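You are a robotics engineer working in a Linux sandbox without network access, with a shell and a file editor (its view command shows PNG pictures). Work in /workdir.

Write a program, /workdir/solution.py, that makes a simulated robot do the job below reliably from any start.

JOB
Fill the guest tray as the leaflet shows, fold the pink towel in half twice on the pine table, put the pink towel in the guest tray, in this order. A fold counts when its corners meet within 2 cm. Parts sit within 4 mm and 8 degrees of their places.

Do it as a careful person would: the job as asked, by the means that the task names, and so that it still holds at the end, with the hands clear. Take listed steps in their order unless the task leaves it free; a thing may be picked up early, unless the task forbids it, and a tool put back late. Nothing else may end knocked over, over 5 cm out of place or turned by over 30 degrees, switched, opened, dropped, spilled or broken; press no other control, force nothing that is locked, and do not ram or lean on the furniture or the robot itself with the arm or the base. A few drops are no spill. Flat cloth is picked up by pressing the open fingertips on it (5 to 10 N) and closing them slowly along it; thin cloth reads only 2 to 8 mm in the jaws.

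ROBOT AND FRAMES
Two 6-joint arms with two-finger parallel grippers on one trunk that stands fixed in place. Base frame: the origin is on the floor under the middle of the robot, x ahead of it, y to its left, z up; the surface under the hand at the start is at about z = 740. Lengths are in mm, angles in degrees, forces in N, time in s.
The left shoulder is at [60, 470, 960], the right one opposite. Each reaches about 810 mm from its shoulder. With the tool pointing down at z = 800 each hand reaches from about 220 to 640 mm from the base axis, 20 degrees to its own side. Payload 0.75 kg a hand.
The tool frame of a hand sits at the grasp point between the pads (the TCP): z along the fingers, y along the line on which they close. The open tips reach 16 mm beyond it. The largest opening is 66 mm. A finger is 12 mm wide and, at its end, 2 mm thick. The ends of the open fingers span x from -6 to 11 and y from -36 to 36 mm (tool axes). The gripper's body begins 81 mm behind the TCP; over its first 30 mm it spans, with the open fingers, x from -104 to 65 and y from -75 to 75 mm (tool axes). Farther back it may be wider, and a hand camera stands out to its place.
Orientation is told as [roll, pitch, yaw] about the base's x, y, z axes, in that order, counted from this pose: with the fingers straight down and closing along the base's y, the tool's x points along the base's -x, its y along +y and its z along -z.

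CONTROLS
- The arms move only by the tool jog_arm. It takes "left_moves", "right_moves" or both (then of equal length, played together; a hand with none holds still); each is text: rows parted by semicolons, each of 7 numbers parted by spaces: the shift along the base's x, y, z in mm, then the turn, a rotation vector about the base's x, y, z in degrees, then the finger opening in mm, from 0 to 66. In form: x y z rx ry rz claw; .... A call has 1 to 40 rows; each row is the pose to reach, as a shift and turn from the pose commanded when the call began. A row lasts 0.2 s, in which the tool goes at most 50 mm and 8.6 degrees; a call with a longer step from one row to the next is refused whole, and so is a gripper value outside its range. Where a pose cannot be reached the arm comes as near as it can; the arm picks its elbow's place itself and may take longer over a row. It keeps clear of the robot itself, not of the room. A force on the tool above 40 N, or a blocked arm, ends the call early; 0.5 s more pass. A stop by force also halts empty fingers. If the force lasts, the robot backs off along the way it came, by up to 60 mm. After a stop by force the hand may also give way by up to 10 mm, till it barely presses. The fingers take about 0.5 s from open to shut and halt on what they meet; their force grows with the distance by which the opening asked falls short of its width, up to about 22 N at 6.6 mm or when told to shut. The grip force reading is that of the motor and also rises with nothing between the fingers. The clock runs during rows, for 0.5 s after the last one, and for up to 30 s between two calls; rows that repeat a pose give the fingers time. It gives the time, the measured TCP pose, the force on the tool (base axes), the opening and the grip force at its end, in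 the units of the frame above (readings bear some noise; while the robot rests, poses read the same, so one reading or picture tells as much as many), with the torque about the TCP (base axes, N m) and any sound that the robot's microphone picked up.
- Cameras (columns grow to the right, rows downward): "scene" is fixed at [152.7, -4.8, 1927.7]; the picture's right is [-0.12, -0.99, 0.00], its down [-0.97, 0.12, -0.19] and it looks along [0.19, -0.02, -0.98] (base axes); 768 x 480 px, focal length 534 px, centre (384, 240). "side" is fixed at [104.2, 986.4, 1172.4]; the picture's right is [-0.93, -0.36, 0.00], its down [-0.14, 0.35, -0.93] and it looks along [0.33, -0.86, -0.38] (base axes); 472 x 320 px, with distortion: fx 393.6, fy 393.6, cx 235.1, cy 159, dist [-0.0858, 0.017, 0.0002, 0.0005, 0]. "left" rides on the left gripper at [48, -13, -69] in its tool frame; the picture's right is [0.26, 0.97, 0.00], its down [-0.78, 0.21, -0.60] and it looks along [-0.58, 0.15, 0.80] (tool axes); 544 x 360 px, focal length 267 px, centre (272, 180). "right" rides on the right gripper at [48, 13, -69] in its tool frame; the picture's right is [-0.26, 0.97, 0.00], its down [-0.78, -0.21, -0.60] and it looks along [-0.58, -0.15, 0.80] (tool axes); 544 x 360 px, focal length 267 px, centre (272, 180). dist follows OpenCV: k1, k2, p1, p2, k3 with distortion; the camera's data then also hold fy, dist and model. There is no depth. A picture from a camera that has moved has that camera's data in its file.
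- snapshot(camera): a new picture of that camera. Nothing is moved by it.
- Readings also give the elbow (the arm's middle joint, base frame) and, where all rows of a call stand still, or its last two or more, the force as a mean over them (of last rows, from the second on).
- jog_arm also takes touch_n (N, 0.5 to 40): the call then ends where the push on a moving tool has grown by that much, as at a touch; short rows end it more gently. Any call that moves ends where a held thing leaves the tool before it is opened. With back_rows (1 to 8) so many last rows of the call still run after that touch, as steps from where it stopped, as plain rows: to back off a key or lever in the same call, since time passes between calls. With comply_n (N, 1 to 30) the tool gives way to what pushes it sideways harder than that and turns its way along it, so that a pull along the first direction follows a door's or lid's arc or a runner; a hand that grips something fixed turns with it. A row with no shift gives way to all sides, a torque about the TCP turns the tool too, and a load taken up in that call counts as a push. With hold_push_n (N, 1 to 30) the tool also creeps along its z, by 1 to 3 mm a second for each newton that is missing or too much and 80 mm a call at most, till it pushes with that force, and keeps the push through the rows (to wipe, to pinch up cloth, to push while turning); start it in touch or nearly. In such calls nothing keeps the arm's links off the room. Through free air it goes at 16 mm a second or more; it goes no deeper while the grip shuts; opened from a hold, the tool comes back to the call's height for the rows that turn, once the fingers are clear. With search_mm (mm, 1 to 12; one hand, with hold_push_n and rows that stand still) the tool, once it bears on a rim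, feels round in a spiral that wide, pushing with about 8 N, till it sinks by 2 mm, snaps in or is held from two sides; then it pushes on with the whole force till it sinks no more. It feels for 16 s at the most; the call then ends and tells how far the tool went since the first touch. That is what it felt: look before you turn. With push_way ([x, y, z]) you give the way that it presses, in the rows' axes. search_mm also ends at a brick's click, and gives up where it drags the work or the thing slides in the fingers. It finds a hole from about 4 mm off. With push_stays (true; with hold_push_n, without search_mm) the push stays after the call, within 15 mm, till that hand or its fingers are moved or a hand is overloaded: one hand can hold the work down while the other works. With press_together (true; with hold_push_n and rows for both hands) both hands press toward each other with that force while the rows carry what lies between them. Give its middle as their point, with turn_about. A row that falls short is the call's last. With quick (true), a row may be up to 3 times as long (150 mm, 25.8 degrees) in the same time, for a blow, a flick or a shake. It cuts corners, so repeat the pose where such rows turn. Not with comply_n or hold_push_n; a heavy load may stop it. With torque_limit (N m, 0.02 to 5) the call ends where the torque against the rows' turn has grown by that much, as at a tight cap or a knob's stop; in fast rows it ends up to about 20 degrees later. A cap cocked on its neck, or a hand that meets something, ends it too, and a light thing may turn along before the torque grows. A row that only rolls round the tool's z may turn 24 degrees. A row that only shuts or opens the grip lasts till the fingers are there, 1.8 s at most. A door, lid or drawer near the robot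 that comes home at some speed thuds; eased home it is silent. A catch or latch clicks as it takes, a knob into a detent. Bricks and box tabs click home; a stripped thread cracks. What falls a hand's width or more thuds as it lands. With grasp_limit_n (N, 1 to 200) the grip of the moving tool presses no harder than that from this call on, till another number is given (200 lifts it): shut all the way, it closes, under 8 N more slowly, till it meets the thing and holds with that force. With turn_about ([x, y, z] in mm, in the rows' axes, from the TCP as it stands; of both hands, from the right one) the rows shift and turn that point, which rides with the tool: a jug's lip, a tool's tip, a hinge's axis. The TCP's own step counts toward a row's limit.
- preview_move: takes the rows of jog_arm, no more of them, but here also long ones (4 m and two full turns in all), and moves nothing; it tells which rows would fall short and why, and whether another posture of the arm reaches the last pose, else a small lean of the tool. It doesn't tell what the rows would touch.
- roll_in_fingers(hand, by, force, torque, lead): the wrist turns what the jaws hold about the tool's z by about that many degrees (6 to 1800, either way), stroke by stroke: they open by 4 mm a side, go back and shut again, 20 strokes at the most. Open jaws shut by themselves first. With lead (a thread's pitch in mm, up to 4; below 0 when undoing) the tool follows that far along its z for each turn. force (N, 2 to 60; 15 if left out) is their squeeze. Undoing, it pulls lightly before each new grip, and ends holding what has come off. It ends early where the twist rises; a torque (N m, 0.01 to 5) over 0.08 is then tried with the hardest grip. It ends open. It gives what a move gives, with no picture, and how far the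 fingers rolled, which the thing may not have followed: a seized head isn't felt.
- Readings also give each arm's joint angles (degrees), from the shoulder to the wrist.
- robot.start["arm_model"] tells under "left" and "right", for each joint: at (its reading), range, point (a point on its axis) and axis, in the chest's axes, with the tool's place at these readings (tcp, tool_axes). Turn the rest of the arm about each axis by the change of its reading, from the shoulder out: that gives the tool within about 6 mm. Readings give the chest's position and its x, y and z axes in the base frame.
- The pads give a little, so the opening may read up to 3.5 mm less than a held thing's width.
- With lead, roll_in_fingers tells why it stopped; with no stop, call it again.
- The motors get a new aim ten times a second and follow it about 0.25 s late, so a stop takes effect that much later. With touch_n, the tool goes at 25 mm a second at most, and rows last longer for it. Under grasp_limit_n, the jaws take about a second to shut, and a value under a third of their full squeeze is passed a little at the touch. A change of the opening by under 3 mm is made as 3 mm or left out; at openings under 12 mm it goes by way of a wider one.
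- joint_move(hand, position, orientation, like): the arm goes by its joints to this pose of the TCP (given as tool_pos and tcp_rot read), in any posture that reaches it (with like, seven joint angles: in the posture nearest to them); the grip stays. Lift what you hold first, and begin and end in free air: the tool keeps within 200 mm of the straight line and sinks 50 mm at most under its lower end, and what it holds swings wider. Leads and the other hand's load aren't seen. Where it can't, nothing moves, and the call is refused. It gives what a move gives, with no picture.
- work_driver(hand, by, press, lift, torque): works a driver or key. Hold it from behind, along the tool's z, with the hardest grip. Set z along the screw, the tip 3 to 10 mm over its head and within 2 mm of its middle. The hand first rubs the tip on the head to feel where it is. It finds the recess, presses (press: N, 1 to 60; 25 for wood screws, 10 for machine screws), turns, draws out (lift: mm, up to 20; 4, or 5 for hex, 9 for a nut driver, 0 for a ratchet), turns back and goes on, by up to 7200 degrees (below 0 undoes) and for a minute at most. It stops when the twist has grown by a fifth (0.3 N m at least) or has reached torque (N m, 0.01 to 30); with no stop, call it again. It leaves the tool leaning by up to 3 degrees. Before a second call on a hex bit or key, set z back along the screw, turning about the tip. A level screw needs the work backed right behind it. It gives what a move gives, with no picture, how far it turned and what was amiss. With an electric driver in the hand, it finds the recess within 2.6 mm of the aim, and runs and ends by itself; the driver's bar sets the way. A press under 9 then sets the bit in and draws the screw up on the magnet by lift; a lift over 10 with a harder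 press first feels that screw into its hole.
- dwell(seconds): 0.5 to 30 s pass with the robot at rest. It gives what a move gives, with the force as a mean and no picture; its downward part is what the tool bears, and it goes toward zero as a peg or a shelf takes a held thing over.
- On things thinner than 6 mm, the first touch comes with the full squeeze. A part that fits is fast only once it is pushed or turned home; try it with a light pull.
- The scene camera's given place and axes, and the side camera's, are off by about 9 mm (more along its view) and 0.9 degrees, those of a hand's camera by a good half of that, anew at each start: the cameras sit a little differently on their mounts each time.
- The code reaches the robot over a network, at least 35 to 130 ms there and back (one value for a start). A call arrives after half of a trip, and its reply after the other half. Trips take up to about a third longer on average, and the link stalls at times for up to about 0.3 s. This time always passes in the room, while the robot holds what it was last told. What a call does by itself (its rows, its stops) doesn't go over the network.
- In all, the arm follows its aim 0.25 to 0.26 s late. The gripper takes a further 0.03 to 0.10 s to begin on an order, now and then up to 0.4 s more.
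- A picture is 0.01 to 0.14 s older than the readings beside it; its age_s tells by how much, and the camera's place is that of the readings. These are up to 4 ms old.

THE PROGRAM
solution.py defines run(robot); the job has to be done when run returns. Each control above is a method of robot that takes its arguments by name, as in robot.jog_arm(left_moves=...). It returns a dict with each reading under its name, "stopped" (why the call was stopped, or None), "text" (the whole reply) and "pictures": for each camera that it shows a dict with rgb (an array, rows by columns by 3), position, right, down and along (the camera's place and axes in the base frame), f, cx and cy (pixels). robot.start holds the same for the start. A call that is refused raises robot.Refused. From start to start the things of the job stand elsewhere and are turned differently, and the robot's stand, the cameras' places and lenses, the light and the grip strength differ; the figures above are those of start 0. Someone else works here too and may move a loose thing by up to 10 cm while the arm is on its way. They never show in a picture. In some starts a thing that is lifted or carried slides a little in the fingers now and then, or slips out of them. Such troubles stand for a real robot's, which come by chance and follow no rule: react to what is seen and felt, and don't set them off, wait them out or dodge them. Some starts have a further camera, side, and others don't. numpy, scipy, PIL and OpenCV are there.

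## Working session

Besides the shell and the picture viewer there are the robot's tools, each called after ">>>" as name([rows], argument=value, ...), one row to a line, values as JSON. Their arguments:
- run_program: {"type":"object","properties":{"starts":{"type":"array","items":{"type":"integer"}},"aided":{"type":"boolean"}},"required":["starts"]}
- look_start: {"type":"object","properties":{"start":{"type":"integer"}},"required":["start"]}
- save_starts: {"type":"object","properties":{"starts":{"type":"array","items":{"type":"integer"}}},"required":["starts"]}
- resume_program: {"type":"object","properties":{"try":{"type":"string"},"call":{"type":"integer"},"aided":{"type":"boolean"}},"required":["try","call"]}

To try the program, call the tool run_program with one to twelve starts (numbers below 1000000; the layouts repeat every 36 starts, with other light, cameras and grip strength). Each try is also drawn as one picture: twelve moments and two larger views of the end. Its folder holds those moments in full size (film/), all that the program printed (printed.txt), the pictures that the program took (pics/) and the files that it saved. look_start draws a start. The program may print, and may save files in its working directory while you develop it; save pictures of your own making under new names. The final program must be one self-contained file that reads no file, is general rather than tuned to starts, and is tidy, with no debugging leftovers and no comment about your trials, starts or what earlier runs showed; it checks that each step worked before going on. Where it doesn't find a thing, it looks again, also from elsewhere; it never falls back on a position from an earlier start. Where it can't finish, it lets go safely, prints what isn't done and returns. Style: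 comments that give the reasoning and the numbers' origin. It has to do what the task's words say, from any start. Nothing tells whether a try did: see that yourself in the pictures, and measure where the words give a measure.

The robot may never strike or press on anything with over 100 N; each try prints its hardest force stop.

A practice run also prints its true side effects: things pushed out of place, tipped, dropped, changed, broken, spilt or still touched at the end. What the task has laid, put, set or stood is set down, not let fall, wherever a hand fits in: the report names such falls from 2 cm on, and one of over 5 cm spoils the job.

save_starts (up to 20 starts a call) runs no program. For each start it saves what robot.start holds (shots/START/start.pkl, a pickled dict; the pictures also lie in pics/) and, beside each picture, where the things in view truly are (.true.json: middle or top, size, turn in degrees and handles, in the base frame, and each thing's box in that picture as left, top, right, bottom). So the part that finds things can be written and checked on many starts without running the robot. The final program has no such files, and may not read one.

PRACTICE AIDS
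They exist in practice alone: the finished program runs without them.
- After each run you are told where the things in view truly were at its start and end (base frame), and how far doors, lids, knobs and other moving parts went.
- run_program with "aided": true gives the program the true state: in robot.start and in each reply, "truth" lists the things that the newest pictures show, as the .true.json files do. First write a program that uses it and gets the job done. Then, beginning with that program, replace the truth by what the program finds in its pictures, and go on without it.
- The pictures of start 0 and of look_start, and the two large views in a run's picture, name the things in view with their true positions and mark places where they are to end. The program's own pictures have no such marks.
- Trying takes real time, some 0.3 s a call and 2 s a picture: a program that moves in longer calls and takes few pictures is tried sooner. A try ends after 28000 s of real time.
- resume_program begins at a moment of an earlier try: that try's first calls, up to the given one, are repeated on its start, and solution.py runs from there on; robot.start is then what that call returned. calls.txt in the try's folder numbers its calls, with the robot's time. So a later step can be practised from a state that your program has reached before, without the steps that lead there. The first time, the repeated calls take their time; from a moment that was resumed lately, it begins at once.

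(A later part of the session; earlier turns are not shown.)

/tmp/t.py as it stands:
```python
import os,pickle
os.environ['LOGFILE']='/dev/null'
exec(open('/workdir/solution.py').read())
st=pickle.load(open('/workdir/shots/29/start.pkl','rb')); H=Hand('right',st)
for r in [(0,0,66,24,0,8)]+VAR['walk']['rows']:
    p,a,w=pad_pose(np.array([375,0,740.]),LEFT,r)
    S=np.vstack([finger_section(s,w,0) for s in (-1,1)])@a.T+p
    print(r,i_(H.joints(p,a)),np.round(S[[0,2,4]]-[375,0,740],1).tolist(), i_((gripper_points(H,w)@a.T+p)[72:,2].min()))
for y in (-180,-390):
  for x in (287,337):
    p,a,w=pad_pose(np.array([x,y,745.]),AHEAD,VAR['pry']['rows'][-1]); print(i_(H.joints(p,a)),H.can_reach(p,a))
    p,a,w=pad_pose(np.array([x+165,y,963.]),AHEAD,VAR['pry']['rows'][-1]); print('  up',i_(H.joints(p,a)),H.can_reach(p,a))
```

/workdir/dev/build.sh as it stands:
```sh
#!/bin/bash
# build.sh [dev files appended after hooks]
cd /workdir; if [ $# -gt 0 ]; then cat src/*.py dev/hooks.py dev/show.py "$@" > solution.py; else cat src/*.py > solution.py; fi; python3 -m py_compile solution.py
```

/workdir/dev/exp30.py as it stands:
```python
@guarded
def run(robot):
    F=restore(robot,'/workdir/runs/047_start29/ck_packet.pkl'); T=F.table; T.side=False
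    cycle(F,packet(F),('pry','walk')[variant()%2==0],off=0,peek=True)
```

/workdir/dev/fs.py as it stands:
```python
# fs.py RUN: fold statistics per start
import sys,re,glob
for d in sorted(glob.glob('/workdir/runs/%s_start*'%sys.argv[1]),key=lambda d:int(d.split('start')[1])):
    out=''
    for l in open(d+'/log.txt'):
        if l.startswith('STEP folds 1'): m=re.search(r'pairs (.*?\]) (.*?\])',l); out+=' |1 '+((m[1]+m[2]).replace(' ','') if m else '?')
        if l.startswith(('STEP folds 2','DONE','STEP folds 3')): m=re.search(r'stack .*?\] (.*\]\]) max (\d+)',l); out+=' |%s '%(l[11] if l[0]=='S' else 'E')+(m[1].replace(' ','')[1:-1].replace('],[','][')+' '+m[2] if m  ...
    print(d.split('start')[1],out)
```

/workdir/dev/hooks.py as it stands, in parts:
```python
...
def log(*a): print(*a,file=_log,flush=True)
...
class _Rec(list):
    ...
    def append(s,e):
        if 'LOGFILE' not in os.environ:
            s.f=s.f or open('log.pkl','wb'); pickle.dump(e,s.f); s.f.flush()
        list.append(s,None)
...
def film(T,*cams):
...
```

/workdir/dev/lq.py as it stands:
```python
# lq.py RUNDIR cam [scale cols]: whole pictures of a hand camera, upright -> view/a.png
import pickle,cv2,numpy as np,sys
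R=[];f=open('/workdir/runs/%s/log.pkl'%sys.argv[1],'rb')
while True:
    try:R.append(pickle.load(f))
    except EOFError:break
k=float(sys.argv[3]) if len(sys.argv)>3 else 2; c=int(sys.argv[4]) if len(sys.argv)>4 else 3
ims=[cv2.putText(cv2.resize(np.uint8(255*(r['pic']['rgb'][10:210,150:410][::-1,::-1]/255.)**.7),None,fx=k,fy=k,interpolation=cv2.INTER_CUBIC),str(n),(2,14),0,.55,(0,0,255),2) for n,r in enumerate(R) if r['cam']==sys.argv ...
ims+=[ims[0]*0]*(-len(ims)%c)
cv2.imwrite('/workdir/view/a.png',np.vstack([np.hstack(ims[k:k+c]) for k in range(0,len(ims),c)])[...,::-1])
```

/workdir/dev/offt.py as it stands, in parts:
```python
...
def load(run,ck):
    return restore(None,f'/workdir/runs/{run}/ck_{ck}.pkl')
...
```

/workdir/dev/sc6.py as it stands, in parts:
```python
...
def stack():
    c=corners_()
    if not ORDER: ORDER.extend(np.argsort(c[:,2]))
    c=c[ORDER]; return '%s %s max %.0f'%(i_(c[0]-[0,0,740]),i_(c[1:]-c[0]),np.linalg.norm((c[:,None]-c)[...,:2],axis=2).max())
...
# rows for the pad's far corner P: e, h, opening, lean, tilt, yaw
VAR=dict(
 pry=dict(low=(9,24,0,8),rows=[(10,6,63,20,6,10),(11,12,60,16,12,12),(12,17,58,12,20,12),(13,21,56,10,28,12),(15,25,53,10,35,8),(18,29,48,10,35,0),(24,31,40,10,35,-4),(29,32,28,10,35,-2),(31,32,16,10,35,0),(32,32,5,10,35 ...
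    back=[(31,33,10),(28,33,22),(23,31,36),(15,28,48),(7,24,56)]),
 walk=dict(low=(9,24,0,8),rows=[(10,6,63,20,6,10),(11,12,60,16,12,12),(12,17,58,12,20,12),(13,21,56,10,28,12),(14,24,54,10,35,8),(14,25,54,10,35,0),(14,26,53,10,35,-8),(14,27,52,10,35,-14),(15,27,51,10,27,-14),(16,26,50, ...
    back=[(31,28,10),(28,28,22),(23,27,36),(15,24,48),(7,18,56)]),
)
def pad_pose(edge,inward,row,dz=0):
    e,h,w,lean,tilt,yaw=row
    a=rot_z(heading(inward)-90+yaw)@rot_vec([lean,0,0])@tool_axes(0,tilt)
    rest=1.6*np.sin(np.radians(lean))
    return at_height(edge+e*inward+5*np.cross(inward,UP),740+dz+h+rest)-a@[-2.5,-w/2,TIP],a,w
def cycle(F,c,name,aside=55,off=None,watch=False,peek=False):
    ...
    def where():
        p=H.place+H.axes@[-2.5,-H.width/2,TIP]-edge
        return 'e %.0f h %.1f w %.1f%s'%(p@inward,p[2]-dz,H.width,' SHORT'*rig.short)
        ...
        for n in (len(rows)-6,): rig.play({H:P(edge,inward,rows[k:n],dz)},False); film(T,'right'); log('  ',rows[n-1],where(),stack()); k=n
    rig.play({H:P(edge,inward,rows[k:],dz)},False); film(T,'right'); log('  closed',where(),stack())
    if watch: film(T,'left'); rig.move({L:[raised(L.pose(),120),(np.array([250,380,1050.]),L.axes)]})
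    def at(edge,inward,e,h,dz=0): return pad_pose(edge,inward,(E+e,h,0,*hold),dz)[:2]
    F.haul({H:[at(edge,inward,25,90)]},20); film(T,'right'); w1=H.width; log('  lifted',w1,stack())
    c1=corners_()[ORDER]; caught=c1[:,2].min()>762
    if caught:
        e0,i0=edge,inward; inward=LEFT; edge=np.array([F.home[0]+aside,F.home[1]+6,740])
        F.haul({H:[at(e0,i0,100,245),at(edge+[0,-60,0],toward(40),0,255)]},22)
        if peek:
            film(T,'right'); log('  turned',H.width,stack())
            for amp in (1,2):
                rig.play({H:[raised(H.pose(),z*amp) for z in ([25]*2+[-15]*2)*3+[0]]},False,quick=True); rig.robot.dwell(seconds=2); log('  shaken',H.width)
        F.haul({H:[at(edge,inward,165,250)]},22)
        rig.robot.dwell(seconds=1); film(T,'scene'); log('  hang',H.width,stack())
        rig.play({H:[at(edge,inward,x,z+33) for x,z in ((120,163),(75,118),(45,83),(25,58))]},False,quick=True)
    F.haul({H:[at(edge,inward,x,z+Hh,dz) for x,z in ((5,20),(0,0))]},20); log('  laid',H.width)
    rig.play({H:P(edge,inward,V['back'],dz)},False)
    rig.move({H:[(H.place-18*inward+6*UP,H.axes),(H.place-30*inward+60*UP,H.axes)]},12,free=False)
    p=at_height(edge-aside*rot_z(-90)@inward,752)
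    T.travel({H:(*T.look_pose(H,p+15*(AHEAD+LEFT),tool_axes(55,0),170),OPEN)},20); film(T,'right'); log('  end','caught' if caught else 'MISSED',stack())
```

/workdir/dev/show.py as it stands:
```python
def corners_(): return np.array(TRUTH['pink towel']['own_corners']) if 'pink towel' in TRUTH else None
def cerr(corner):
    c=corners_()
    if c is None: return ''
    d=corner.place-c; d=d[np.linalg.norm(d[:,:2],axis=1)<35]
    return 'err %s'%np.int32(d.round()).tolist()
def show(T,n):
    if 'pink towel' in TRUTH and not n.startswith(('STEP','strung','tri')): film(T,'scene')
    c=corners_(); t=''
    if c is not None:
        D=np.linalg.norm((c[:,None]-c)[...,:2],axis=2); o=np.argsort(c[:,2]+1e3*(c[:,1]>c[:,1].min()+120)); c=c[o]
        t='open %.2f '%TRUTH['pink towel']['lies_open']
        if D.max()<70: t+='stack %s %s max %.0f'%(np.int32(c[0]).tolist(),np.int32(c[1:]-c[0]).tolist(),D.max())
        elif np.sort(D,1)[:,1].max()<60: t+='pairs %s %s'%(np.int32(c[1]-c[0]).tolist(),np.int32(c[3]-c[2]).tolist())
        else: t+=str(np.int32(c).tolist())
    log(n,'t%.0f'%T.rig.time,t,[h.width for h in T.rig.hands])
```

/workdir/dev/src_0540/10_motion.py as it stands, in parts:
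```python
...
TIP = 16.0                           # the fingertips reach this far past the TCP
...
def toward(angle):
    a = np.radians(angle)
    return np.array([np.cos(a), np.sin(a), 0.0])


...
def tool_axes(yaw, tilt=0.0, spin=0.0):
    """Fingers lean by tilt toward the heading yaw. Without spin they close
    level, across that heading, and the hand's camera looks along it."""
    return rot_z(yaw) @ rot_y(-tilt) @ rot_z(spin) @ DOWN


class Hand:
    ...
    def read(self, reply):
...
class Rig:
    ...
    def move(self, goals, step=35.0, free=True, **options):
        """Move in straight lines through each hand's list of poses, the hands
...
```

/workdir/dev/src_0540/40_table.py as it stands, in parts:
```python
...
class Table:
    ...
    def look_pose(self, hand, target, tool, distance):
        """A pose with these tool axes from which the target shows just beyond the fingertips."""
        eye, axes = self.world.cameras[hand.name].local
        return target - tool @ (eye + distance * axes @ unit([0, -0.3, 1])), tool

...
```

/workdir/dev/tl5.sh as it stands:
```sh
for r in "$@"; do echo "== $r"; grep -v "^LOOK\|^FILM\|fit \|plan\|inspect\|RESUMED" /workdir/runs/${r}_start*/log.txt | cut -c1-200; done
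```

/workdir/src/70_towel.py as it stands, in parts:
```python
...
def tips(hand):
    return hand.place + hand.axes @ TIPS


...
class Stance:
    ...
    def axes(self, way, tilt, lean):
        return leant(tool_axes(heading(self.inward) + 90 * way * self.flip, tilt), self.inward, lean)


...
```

View /workdir/view/a.png

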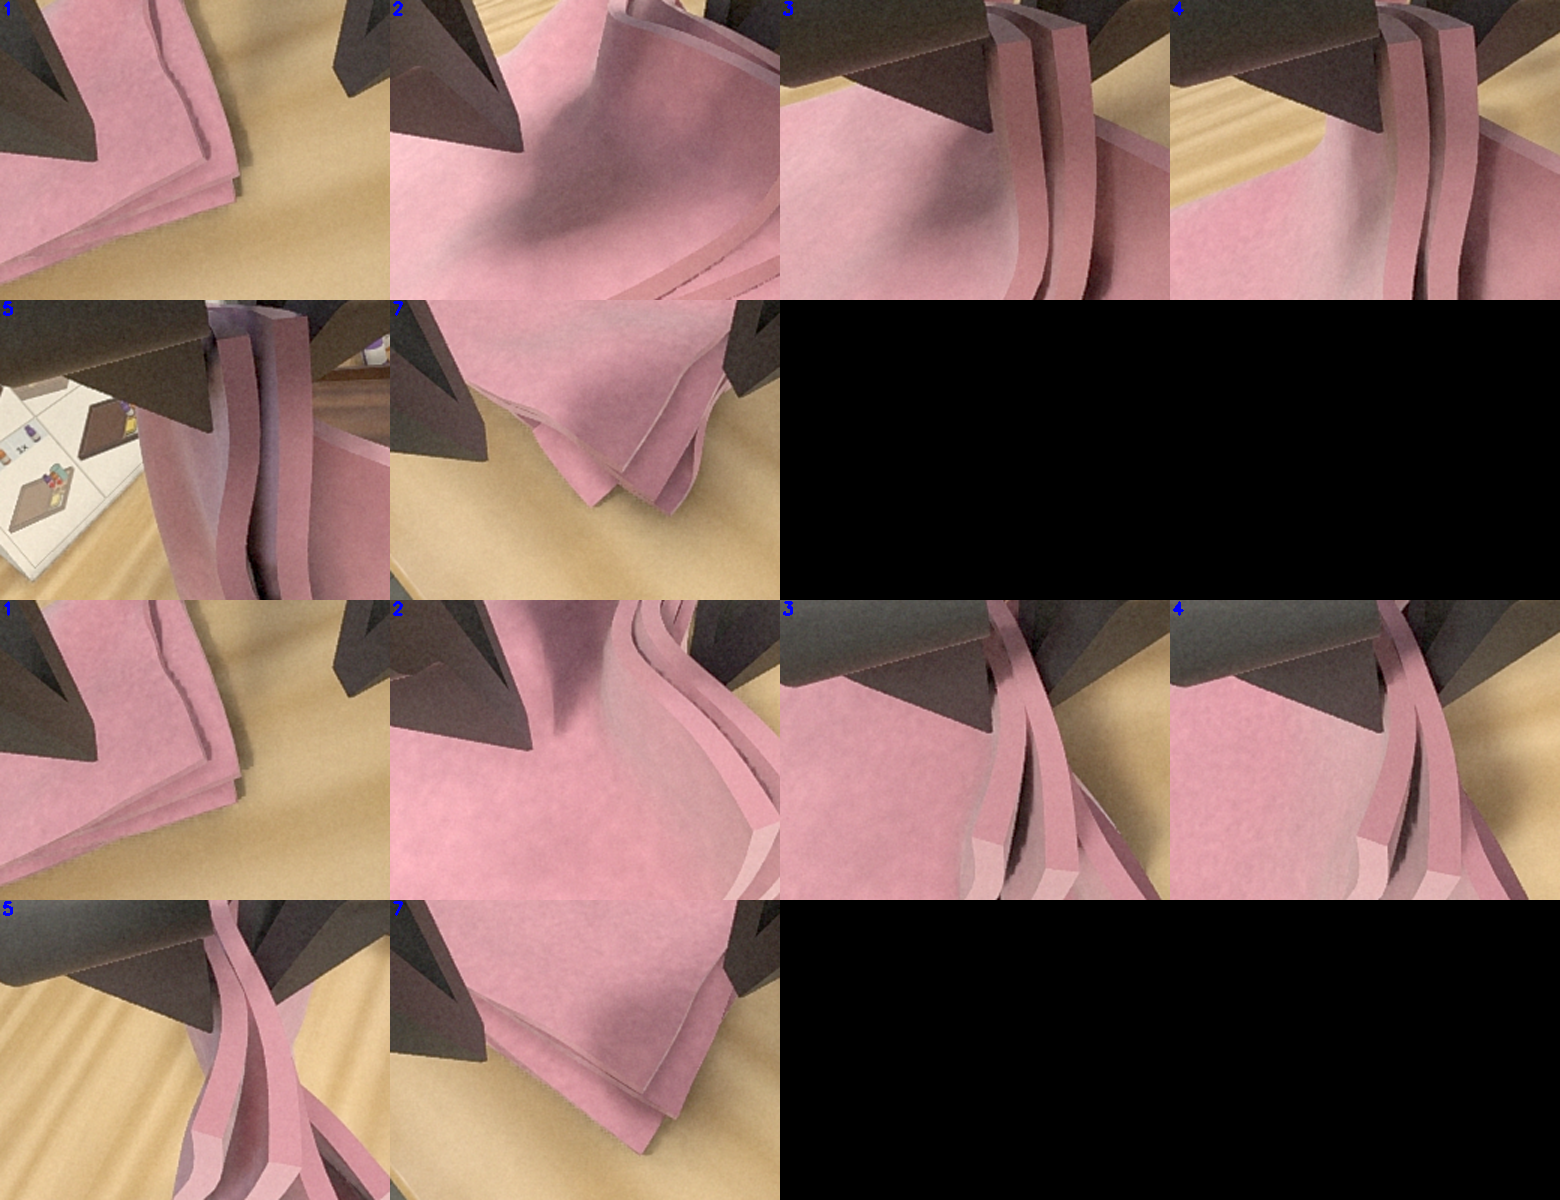

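```bash
cd /workdir; python3 - <<'EOF'
s=open('dev/sc6.py').read()
s=s.replace("""    back=[(31,28,10),(28,28,22),(23,27,36),(15,24,48),(7,18,56)]),
""","""    back=[(31,28,10),(28,28,22),(23,27,36),(15,24,48),(7,18,56)]),
 walk2=dict(low=(9,24,0,8),rows=[(10,6,63,20,6,10),(11,12,60,16,12,12),(12,17,58,12,20,12),(13,21,56,10,28,12),(13,22,54,10,35,8),(13,22,54,10,35,0),(13,22,53,10,35,-8),(13,22,52,10,35,-14),(14,21,52,11,27,-14),(14,20,52,12,19,-14),(15,19,52,13,11,-14),(15,18,52,14,3,-12),
    (15,18,52,14,0,-4),(15,18,52,14,0,4),(15,18,52,14,2,12),(15,19,52,13,10,12),(15,20,52,12,18,12),(15,21,52,11,26,12),(15,22,52,10,34,8),(15,22,52,10,35,0),(15,22,52,10,35,-8),(15,22,52,10,35,-14),(16,22,51,11,27,-14),(17,22,50,12,19,-14),(18,22,49,13,11,-14),(19,22,48,14,3,-12),
    (21,23,44,14,0,-6),(25,24,36,14,0,0),(29,25,26,15,0,0),(31,25,16,15,0,0),(32,25,5,15,0,0),(32,25,0,15,0,0),(32,25,0,15,0,0)],
    back=[(31,26,10),(28,26,22),(23,25,36),(15,22,48),(7,16,56)]),
""")
s=s.replace("toward(40),0,255","toward(-20),30,255").replace("at(edge+[0,-60,0]","at(edge+[0,-30,0]")
s=s.replace("film(T,'right'); log('  turned',H.width,stack())","rig.move({L:[(np.array([250,330,1050.]),L.axes),T.look_pose(L,tips(H),tool_axes(-50,45),230)]}); film(T,'left'); log('  turned',H.width,stack())")
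s=s.replace("for amp in (1,2):","for amp in (2,):").replace("log('  shaken',H.width)","log('  shaken',H.width); film(T,'left')\n            rig.move({L:[(np.array([250,400,1050.]),L.axes)]})")
open('dev/sc6.py','w').write(s)
EOF
sed -i "s/('pry','walk')/('walk','walk2')/" dev/exp30.py; dev/build.sh dev/sc6.py dev/exp30.py
```

```text
(no output)
```

>>> resume_program(try="047_start29", call=475, aided=true)

```text
start 29: the program ran to its end; ended at 808 s after 28 calls; force stops 0; side effects: none; picture: runs/073_start29/film.png
truly, at the start (base frame, mm): soap dish middle [442.0, 399.0, 750.0], turned -50.0 degrees; guest soap middle [653.0, 260.0, 752.0], turned 67.0 degrees; tumbler middle [552.0, 171.0, 784.0], turned 143.0 degrees; guest lotion middle [301.0, 148.0, 780.0], turned 109.0 degrees; guest shampoo middle [532.0, 280.0, 780.0], turned 28.0 degrees; pink towel middle [470.0, 4.0, 760.0], its own corners [[352.0, 36.0, 743.0], [432.0, -59.0, 743.0], [567.0, -128.0, 744.0], [370.0, 14.0, 764.0]], 28% lying open; pine table top [615.0, -100.0, 740.0], turned -90.0 degrees; guest tray top [445.0, -338.0, 745.0], turned -90.0 degrees
truly, at the end (base frame, mm): soap dish middle [367.0, -481.0, 755.0], turned 90.0 degrees; guest soap middle [365.0, -483.0, 761.0], turned 90.0 degrees; tumbler middle [536.0, -481.0, 789.0], turned 16.0 degrees; guest lotion middle [459.0, -460.0, 784.0], turned -36.0 degrees; guest shampoo middle [458.0, -503.0, 784.0], turned -71.0 degrees; pink towel middle [380.0, 95.0, 752.0], its own corners [[306.0, -5.0, 744.0], [322.0, -18.0, 748.0], [334.0, -19.0, 755.0], [332.0, -6.0, 763.0]], 28% lying open; pine table top [615.0, -100.0, 740.0], turned -90.0 degrees; guest tray top [445.0,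 -338.0, 745.0], turned -90.0 degrees; guest tray middle [445.0, -385.0, 752.0], turned -90.0 degrees
```

>>> resume_program(try="047_start29", call=475, aided=true)

```text
start 29: the program ran to its end; ended at 784 s after 17 calls; force stops 0; side effects: none; picture: runs/074_start29/film.png
truly, at the start (base frame, mm): soap dish middle [442.0, 399.0, 750.0], turned -50.0 degrees; guest soap middle [653.0, 260.0, 752.0], turned 67.0 degrees; tumbler middle [552.0, 171.0, 784.0], turned 143.0 degrees; guest lotion middle [301.0, 148.0, 780.0], turned 109.0 degrees; guest shampoo middle [532.0, 280.0, 780.0], turned 28.0 degrees; pink towel middle [470.0, 4.0, 760.0], its own corners [[352.0, 36.0, 743.0], [432.0, -59.0, 743.0], [567.0, -128.0, 744.0], [370.0, 14.0, 764.0]], 28% lying open; pine table top [615.0, -100.0, 740.0], turned -90.0 degrees; guest tray top [445.0, -338.0, 745.0], turned -90.0 degrees
truly, at the end (base frame, mm): soap dish middle [367.0, -481.0, 755.0], turned 90.0 degrees; guest soap middle [365.0, -483.0, 761.0], turned 90.0 degrees; tumbler middle [536.0, -481.0, 789.0], turned 16.0 degrees; guest lotion middle [459.0, -460.0, 784.0], turned -36.0 degrees; guest shampoo middle [458.0, -503.0, 784.0], turned -71.0 degrees; pink towel middle [385.0, 99.0, 752.0], its own corners [[314.0, 0.0, 743.0], [312.0, -4.0, 749.0], [322.0, -11.0, 755.0], [319.0, 4.0, 763.0]], 26% lying open; pine table top [615.0, -100.0, 740.0], turned -90.0 degrees; guest tray top [445.0, -338.0, 745.0], turned -90.0 degrees; guest tray middle [445.0, -385.0, 752.0], turned -90.0 degrees
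```

```bash
cd /workdir; dev/tl5.sh 073 074; python3 dev/lq.py 073_start29 left 2 2; cp view/a.png view/b.png; python3 dev/lq.py 074_start29 left 2 2; python3 -c "
import cv2,numpy as np
cv2.imwrite('/workdir/view/a.png',np.vstack([cv2.imread('/workdir/view/b.png'),cv2.imread('/workdir/view/a.png')]))"
```

```text
== 073
TRIAL walk 55 rim at 0 turn 1 [323, 0, 3] [[-7, -2, 5], [1, -8, 13], [8, 2, 21]] max 16
  pushed e 8 h 0.6 w 65.8 dz 1.7
   (21, 26, 44, 12, 0, -6) e 26 h 28.8 w 43.9 [321, 16, 28] [[-3, -1, 13], [8, 11, 36], [10, 18, 37]] max 23
  closed e 33 h 33.2 w 8.1 [320, 21, 34] [[-3, 1, 12], [11, 12, 35], [15, 19, 38]] max 25
  lifted 8.1 [319, 44, 86] [[-3, 1, 13], [11, 11, 35], [15, 18, 37]] max 25
  turned 7.8 [429, 6, 272] [[12, 5, 11], [9, -12, 27], [15, -23, 30]] max 28
  shaken 7.6
  hang 7.6 [330, 189, 239] [[-11, 11, 6], [-6, 5, 24], [1, 10, 33]] max 16
  laid 6.8
  end caught [306, -5, 4] [[16, -13, 4], [28, -14, 11], [26, -1, 19]] max 31
== 074
TRIAL walk2 55 rim at 0 turn 1 [323, 0, 3] [[-7, -2, 5], [1, -8, 13], [8, 2, 21]] max 16
  pushed e 7 h 0.7 w 65.8 dz 1.6
   (21, 23, 44, 14, 0, -6) e 25 h 20.3 w 44.1 [322, 5, 3] [[-7, 5, 25], [4, 9, 50], [4, 19, 53]] max 19
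  closed e 33 h 29.4 w 8.5 [319, 1, 4] [[-1, 12, 36], [9, 25, 62], [10, 34, 64]] max 35
  lifted 8.5 [315, -1, 4] [[0, 39, 90], [11, 52, 119], [12, 60, 120]] max 61
  laid 8.5
  end MISSED [314, 0, 3] [[-2, -4, 6], [8, -11, 12], [5, 4, 20]] max 15
Traceback (most recent call last):
  File "/workdir/dev/lq.py", line 9, in <module>
    ims+=[ims[0]*0]*(-len(ims)%c)
          ~~~^^^
IndexError: list index out of range
```

View /workdir/view/a.png

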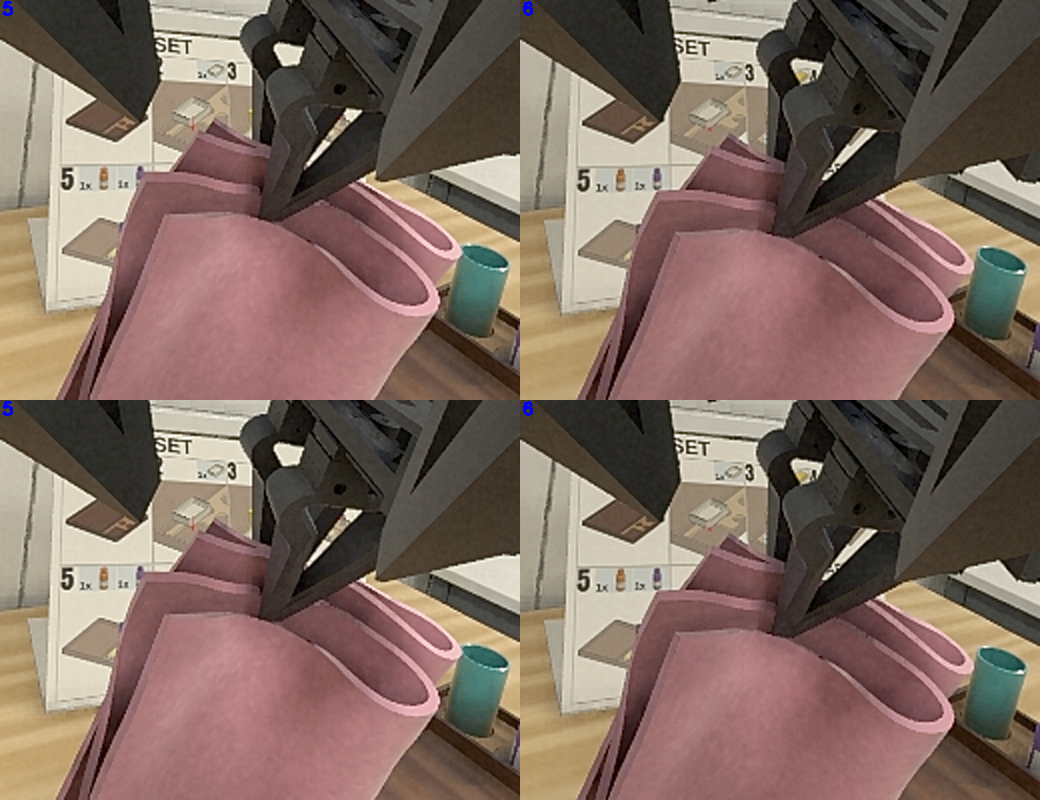

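```bash
cd /workdir; python3 - <<'EOF'
s=open('dev/sc6.py').read()
a=s.index("VAR=dict("); b=s.index("def pad_pose")
s=s[:a]+'''VAR=dict(
 pry=dict(low=(9,24,0,8),rows=[(10,6,63,20,6,10),(11,12,60,16,12,12),(12,17,58,12,20,12),(13,21,56,10,28,12),(15,25,53,10,35,8),(18,29,48,10,35,0),(24,31,40,10,35,-4),(29,32,28,10,35,-2),(31,32,16,10,35,0),(32,32,5,10,35,0),(32,32,0,10,35,0),(32,32,0,10,35,0)],
    back=[(31,33,10),(28,33,22),(23,31,36),(15,28,48),(7,24,56)]),
 late=dict(low=(9,24,0,8),rows=[(11,10,60,20,0,10),(14,20,55,15,0,12),(19,28,50,12,3,14),(25,32,45,10,10,16),(29,33,42,10,18,16),(31,34,40,10,26,16),(32,34,38,10,35,14),(32,34,35,10,35,7),(32,34,30,10,35,0),(33,34,22,10,35,0),(34,34,14,10,35,0),(34,34,5,10,35,0),(34,34,0,10,35,0),(34,34,0,10,35,0)],
    back=[(33,35,10),(30,35,22),(24,33,36),(15,28,48),(7,24,56)]),
)
'''+s[b:]
s=s.replace("@tool_axes(0,tilt)","@tool_axes(0,tilt,180)").replace("a@[-2.5,-w/2,TIP]","a@[7.5,w/2,TIP]").replace("H.axes@[-2.5,-H.width/2,TIP]","H.axes@[7.5,H.width/2,TIP]")
open('dev/sc6.py','w').write(s)
EOF
sed -i "s/('walk','walk2')/('pry','late')/" dev/exp30.py; dev/build.sh dev/sc6.py dev/exp30.py;  sed -i "s/'walk'/'late'/" /tmp/t.py; python3 /tmp/t.py
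```

```text
(0, 0, 66, 24, 0, 8) [52, 49, 72, 25, 44, -152] [[-13.3, 58.3, 27.5], [-3.4, 59.7, 27.5], [-4.9, -1.4, 0.7]] 809
(11, 10, 60, 20, 0, 10) [54, 52, 65, 19, 51, -147] [[-14.6, 64.8, 31.1], [-4.8, 66.5, 31.1], [-4.8, 9.3, 10.5]] 820
(14, 20, 55, 15, 0, 12) [55, 54, 59, 13, 58, -143] [[-15.8, 63.9, 34.6], [-6.0, 66.0, 34.6], [-4.8, 11.9, 20.4]] 831
(19, 28, 50, 12, 3, 14) [57, 53, 58, 8, 59, -141] [[-16.5, 64.1, 38.2], [-6.8, 66.5, 38.7], [-4.7, 16.7, 27.8]] 841
(25, 32, 45, 10, 10, 16) [59, 51, 62, 0, 53, -136] [[-16.8, 65.2, 38.4], [-7.2, 67.6, 40.1], [-4.5, 22.6, 30.6]] 846
(29, 33, 42, 10, 18, 16) [61, 48, 70, -9, 43, -128] [[-15.7, 66.7, 37.5], [-6.4, 68.8, 40.6], [-4.3, 26.9, 30.2]] 829
(31, 34, 40, 10, 26, 16) [64, 46, 76, -22, 35, -114] [[-14.7, 67.1, 36.9], [-5.9, 68.9, 41.2], [-3.8, 29.3, 30.0]] 810
(32, 34, 38, 10, 35, 14) [67, 46, 80, -44, 32, -90] [[-12.2, 67.3, 35.2], [-4.1, 68.3, 40.9], [-3.2, 31.0, 28.6]] 788
(32, 34, 35, 10, 35, 7) [68, 48, 76, -44, 38, -84] [[-7.5, 66.2, 34.7], [0.8, 66.2, 40.4], [-3.3, 32.0, 28.6]] 787
(32, 34, 30, 10, 35, 0) [69, 50, 72, -44, 44, -79] [[-3.2, 62.5, 33.8], [5.0, 61.5, 39.5], [-3.2, 33.0, 28.6]] 787
(33, 34, 22, 10, 35, 0) [69, 50, 73, -44, 44, -79] [[-3.2, 55.7, 32.4], [5.0, 54.7, 38.1], [-3.2, 34.0, 28.6]] 786
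(34, 34, 14, 10, 35, 0) [68, 49, 74, -45, 43, -78] [[-3.2, 48.8, 31.1], [5.0, 47.8, 36.7], [-3.2, 35.0, 28.6]] 786
(34, 34, 5, 10, 35, 0) [68, 49, 76, -45, 42, -78] [[-3.2, 39.9, 29.5], [5.0, 38.9, 35.1], [-3.2, 35.0, 28.6]] 785
(34, 34, 0, 10, 35, 0) [68, 48, 76, -46, 42, -77] [[-3.2, 35.0, 28.6], [5.0, 34.0, 34.3], [-3.2, 35.0, 28.6]] 784
(34, 34, 0, 10, 35, 0) [68, 48, 76, -46, 42, -77] [[-3.2, 35.0, 28.6], [5.0, 34.0, 34.3], [-3.2, 35.0, 28.6]] 784
[61, 43, 88, -24, 78, -14] True
  up [46, 62, 50, -30, 90, -35] True
[56, 47, 80, -26, 80, -20] TrueAttributeError: 'NoneType' object has no attribute 'rint'

The above exception was the direct cause of the following exception:

Traceback (most recent call last):
  File "/tmp/t.py", line 12, in <module>
    p,a,w=pad_pose(np.array([x+165,y,963.]),AHEAD,VAR['pry']['rows'][-1]); print('  up',i_(H.joints(p,a)),H.can_reach(p,a))
                                                                                        ~~^^^^^^^^^^^^^^^
  File "<string>", line 2296, in <lambda>
TypeError: loop of ufunc does not support argument 0 of type NoneType which has no callable rint method
```

>>> resume_program(try="047_start29", call=475, aided=true)

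```text
start 29: the program ran to its end; ended at 811 s after 28 calls; force stops 0; side effects: none; picture: runs/075_start29/film.png
truly, at the start (base frame, mm): soap dish middle [442.0, 399.0, 750.0], turned -50.0 degrees; guest soap middle [653.0, 260.0, 752.0], turned 67.0 degrees; tumbler middle [552.0, 171.0, 784.0], turned 143.0 degrees; guest lotion middle [301.0, 148.0, 780.0], turned 109.0 degrees; guest shampoo middle [532.0, 280.0, 780.0], turned 28.0 degrees; pink towel middle [470.0, 4.0, 760.0], its own corners [[352.0, 36.0, 743.0], [432.0, -59.0, 743.0], [567.0, -128.0, 744.0], [370.0, 14.0, 764.0]], 28% lying open; pine table top [615.0, -100.0, 740.0], turned -90.0 degrees; guest tray top [445.0, -338.0, 745.0], turned -90.0 degrees
truly, at the end (base frame, mm): soap dish middle [367.0, -481.0, 755.0], turned 90.0 degrees; guest soap middle [365.0, -483.0, 761.0], turned 90.0 degrees; tumbler middle [536.0, -481.0, 789.0], turned 16.0 degrees; guest lotion middle [459.0, -460.0, 784.0], turned -36.0 degrees; guest shampoo middle [458.0, -503.0, 784.0], turned -71.0 degrees; pink towel middle [383.0, 93.0, 753.0], its own corners [[324.0, -15.0, 745.0], [309.0, 7.0, 746.0], [325.0, -12.0, 754.0], [323.0, -2.0, 761.0]], 25% lying open; pine table top [615.0, -100.0, 740.0], turned -90.0 degrees; guest tray top [445.0, -338.0, 745.0], turned -90.0 degrees; guest tray middle [445.0, -385.0, 752.0], turned -90.0 degrees
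```

>>> resume_program(try="047_start29", call=475, aided=true)

```text
start 29: the program ran to its end; ended at 811 s after 28 calls; force stops 0; side effects: none; picture: runs/076_start29/film.png
truly, at the start (base frame, mm): soap dish middle [442.0, 399.0, 750.0], turned -50.0 degrees; guest soap middle [653.0, 260.0, 752.0], turned 67.0 degrees; tumbler middle [552.0, 171.0, 784.0], turned 143.0 degrees; guest lotion middle [301.0, 148.0, 780.0], turned 109.0 degrees; guest shampoo middle [532.0, 280.0, 780.0], turned 28.0 degrees; pink towel middle [470.0, 4.0, 760.0], its own corners [[352.0, 36.0, 743.0], [432.0, -59.0, 743.0], [567.0, -128.0, 744.0], [370.0, 14.0, 764.0]], 28% lying open; pine table top [615.0, -100.0, 740.0], turned -90.0 degrees; guest tray top [445.0, -338.0, 745.0], turned -90.0 degrees
truly, at the end (base frame, mm): soap dish middle [367.0, -481.0, 755.0], turned 90.0 degrees; guest soap middle [365.0, -483.0, 761.0], turned 90.0 degrees; tumbler middle [536.0, -481.0, 789.0], turned 16.0 degrees; guest lotion middle [459.0, -460.0, 784.0], turned -36.0 degrees; guest shampoo middle [458.0, -503.0, 784.0], turned -71.0 degrees; pink towel middle [381.0, 102.0, 752.0], its own corners [[326.0, -9.0, 743.0], [326.0, -14.0, 749.0], [330.0, -7.0, 755.0], [325.0, 3.0, 762.0]], 26% lying open; pine table top [615.0, -100.0, 740.0], turned -90.0 degrees; guest tray top [445.0, -338.0, 745.0], turned -90.0 degrees; guest tray middle [445.0, -385.0, 752.0], turned -90.0 degrees
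```

```bash
cd /workdir; dev/tl5.sh 075 076; cat > dev/lr.py <<'EOF'
# lr.py cam scale cols RUNDIR...: pictures of a hand camera, upright -> view/a.png
import pickle,cv2,numpy as np,sys
ims=[];k=float(sys.argv[2]); c=int(sys.argv[3])
for d in sys.argv[4:]:
    R=[];f=open('/workdir/runs/%s/log.pkl'%(d if '_' in d else d+'_start29'),'rb')
    while True:
        try:R.append(pickle.load(f))
        except EOFError:break
    pick=[(n,r) for n,r in enumerate(R) if r['cam']=='left'][:1]+[(n,r) for n,r in enumerate(R) if r['cam']=='right'][-1:] if sys.argv[1]=='both' else [(n,r) for n,r in enumerate(R) if r['cam']==sys.argv[1]]
    ims+=[cv2.putText(cv2.resize(np.uint8(255*(r['pic']['rgb'][10:210,150:410][::-1,::-1]/255.)**.7),None,fx=k,fy=k,interpolation=cv2.INTER_CUBIC),d[:3]+':'+str(n),(2,14),0,.55,(0,0,255),2) for n,r in pick]
ims+=[ims[0]*0]*(-len(ims)%c)
cv2.imwrite('/workdir/view/a.png',np.vstack([np.hstack(ims[k:k+c]) for k in range(0,len(ims),c)])[...,::-1])
EOF
python3 dev/lr.py both 2 2 075 076
```

```text
== 075
TRIAL pry 55 rim at 0 turn 2 [323, 0, 3] [[-7, -2, 5], [1, -8, 13], [8, 2, 21]] max 16
  pushed e 6 h 0.8 w 65.8 dz 1.4
   (18, 29, 48, 10, 35, 0) e 20 h 24.3 w 48.0 [324, 3, 8] [[-4, -2, 5], [-4, 7, 29], [1, 15, 33]] max 18
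  closed e 35 h 33.1 w 8.8 [326, 13, 22] [[-6, 0, 10], [-3, 17, 39], [-1, 27, 38]] max 27
  lifted 8.8 [324, 35, 75] [[-9, 3, 10], [-3, 21, 40], [0, 27, 38]] max 27
  turned 8.7 [395, -1, 259] [[13, 11, 17], [20, -11, 40], [33, -14, 41]] max 36
  shaken 8.7
  hang 8.5 [340, 164, 227] [[-14, 11, -8], [-15, 11, 29], [-18, 21, 31]] max 28
  laid 8.4
  end caught [324, -15, 5] [[-15, 22, 1], [1, 3, 9], [-1, 13, 16]] max 27
== 076
TRIAL late 55 rim at 0 turn 2 [323, 0, 3] [[-7, -2, 5], [1, -8, 13], [8, 2, 21]] max 16
  pushed e 7 h 0.7 w 65.8 dz 1.6
   (32, 34, 35, 10, 35, 7) e 36 h 31.8 w 35.1 [323, 20, 29] [[-5, 3, 11], [5, 22, 30], [6, 35, 31]] max 36
  closed e 36 h 36.7 w 8.8 [320, 23, 31] [[-4, 1, 12], [9, 12, 34], [14, 17, 35]] max 24
  lifted 8.8 [319, 45, 83] [[-3, 2, 11], [10, 11, 32], [15, 17, 34]] max 23
  turned 8.5 [396, -7, 257] [[15, 12, 18], [25, -7, 36], [34, -14, 37]] max 37
  shaken 8.5
  hang 8.5 [336, 171, 227] [[-15, 13, 8], [-11, 11, 30], [-8, 17, 35]] max 20
  laid 8.2
  end caught [326, -9, 3] [[0, -5, 6], [4, 2, 12], [-1, 12, 19]] max 17
```

View /workdir/view/a.png

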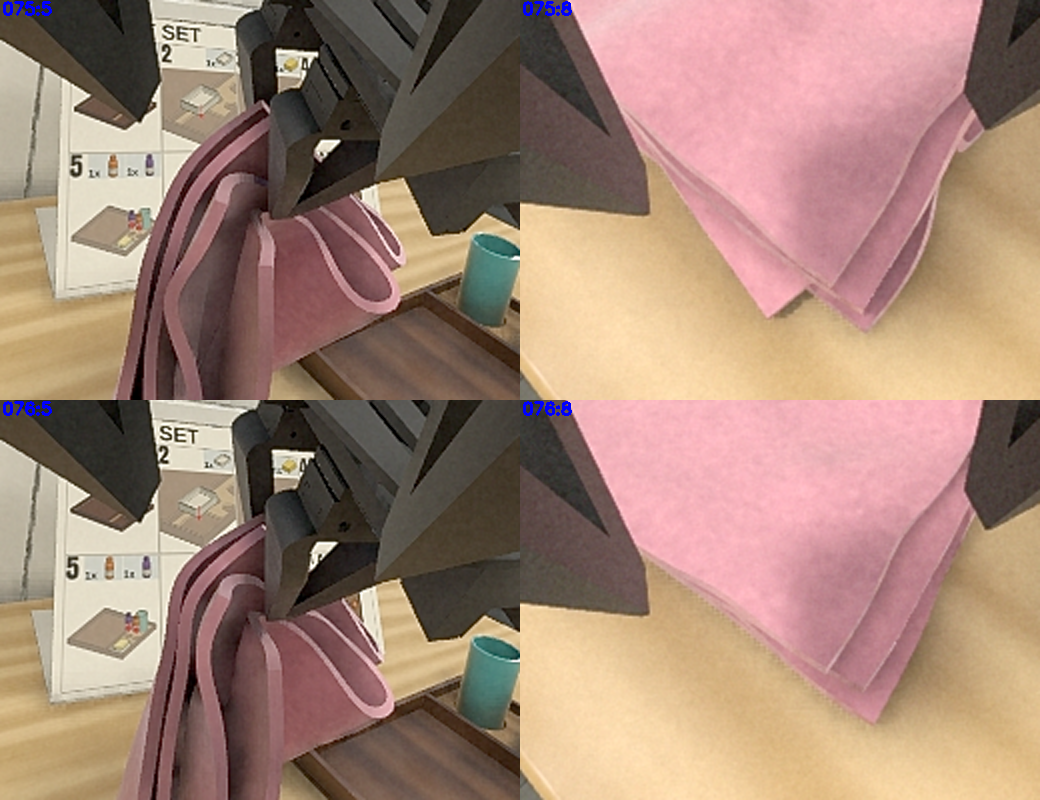

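```bash
cd /workdir; cp -r src dev/src_0755; cat dev/main.py; cat dev/ed.py; python3 dev/fs.py 055; sed -n 278,296p src/70_towel.py
```

```text
LIMIT=1250
_step=Folder.step
def _lim(self,shape):
    if self.rig.time>LIMIT and self.folds==0 and shape.area<0.7*LENGTH*WIDTH: raise RuntimeError('time')
    _step(self,shape)
Folder.step=_lim
@guarded
def run(robot):
    T=Table(robot); T.side='side' in robot.start['pictures']
    T.survey(); F=Filler(T); F.fill(); checkpoint('filled',T); log('FILLED',T.rig.time)
    Folder(T).work(); show(T,'DONE'); F.fill(); print('done',T.rig.time)
def sub(f,a,b,n=1):
    f='/workdir/src/'+f; s=open(f).read(); assert s.count(a)>=1,(f,a); open(f,'w').write(s.replace(a,b) if n==0 else s.replace(a,b,n))
def between(f,a,b,new):
    f='/workdir/src/'+f; s=open(f).read(); i=s.index(a); j=s.index(b,i) if b else len(s); open(f,'w').write(s[:i]+new+s[j:])
36  |1 [-3,1,10][2,-16,19] |2 [-4,0,6][-1,-8,10][4,4,23] 13 |2 [-4,0,6][-1,-8,10][4,4,23] 13 |2 [-4,0,6][-1,-8,10][4,4,23] 13 |2 [-4,0,6][-1,-8,10][4,4,23] 13 |1 [8,0,5][0,-14,6] |2 [-1,1,6][3,-4,15][4,9,19] 13 |E ?
38  |1 [4,9,6][-1,-6,5] |2 [3,8,5][1,-11,29][2,1,35] 19 |E ?
39  |1 [1,2,5][11,14,0] |2 [-2,2,6][3,-9,16][13,1,17] 15 |E ?
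41  |1 [3,-3,5][-4,-12,7] |2 [2,-4,5][-2,-7,11][6,1,16] 11 |E ?
42  |1 [-3,-1,14][-5,-12,10] |2 [-4,-2,6][-2,-11,15][4,-2,21] 11 |E [-3,2,8][-6,-4,13][13,0,20] 19
43  |1 [0,-1,7][0,-9,6] |2 [-4,-1,5][2,-12,18][9,8,40] 21 |E ?
45  |1 [-6,5,6][1,-4,4] |2 [-6,5,4][-2,-4,11][-10,11,17] 17 |E [-1,4,6][4,1,12][19,18,17] 26
48  |1 [-3,5,4][7,-5,8] |2 [-5,4,4][9,-8,12][0,7,17] 18 |2 [-2,4,6][12,-8,12][-1,8,18] 21 |E [8,1,4][-15,-22,9][6,-3,15] 33
49  |1 [1,4,5][0,-18,9] |2 [-2,5,6][-4,-1,11][-2,8,21] 9 |E ?
50  |1 [0,3,6][-2,-12,8] |2 [-2,2,6][0,-5,16][7,6,20] 13 |2 [-2,2,6][0,-5,16][7,6,20] 13 |2 [-2,2,6][0,-5,16][7,6,20] 13 |2 [-2,2,6][0,-5,16][7,6,20] 13 |1 [-9,7,6][-2,-6,13] |2 [-10,6,2][-9,-6,4][-4,9,16] 16 |2 [-10,6,2][-9,-6,4][-4,9,16] 16 |2 [-10,6,2][-9,-6,4][-4,9,16] 16 |2 [-10,6,2][-9,-6,4][-4,9,16] 16 |1 [0,4,6][-5,-16,10] |2 [-5,3,5][-3,0,10][5,11,21] 14 |2 [-5,3,5][-3,0,10][5,11,21] 14 |2 [-5,3,5][-3,0,10][5,11,21] 14 |2 [-5,3,5][-3,0,10][5,11,21] 14
52  |1 [-4,5,3][4,-1,6] |2 [-6,5,4][8,-14,12][11,12,21] 26 |E ?
67  |1 [14,1,8][3,-9,11] |2 [4,-1,6][5,-8,12][16,10,30] 21 |E [-1,-1,6][-15,-16,9][6,-11,26] 22
        the upper one's apex, and the hand whose corner shares a short edge with that."""
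        rig, (left, right) = self.rig, self.rig.hands
        axes = {left: tool_axes(0, 5), right: tool_axes(0, 20)}
        for slack in (90, 200):
            # Slack and a shake let both triangles drop; taut, they would stay rolled up.
            self.haul_pair(axes, (420, 250, span - 110), (410, 380 + slack / 3, span - slack))
            self.swing_pair(axes, *((410 + x, 380 + slack / 3 + z, span - slack) for x, z in ([(60, -40)] * 2 + [(-50, 30)] * 2) * 2 + [(0, 0)]))
            self.lay_out(axes, span - 10, (515, 80), (530, 35))
            shape = Shape(self.world.look("scene"))
            apexes = {hand: shape.tip(toward(180 - 35 * hand.side))[0] for hand in rig.hands}
            show(self.table,'triangle')
            for hand in shape.uppermost(apexes):
                edges = np.array([at_height(tips(other), TABLE_Z) - apexes[hand] for other in (self.partner(hand), hand)])
                apex = Corner(apexes[hand], unit(edges), LAYER)
                ok=shape.has(apex,20)
                log('  apex',hand.name,np.int32(np.linalg.norm(edges, axis=1)),ok,round(apex.gap),cerr(apex))
                if ok and (np.abs(np.linalg.norm(edges, axis=1) - [LENGTH - 45, WIDTH - 50]) < [60, 100]).all():
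                    return apex, hand
        raise Failed("the towel has not opened")
```

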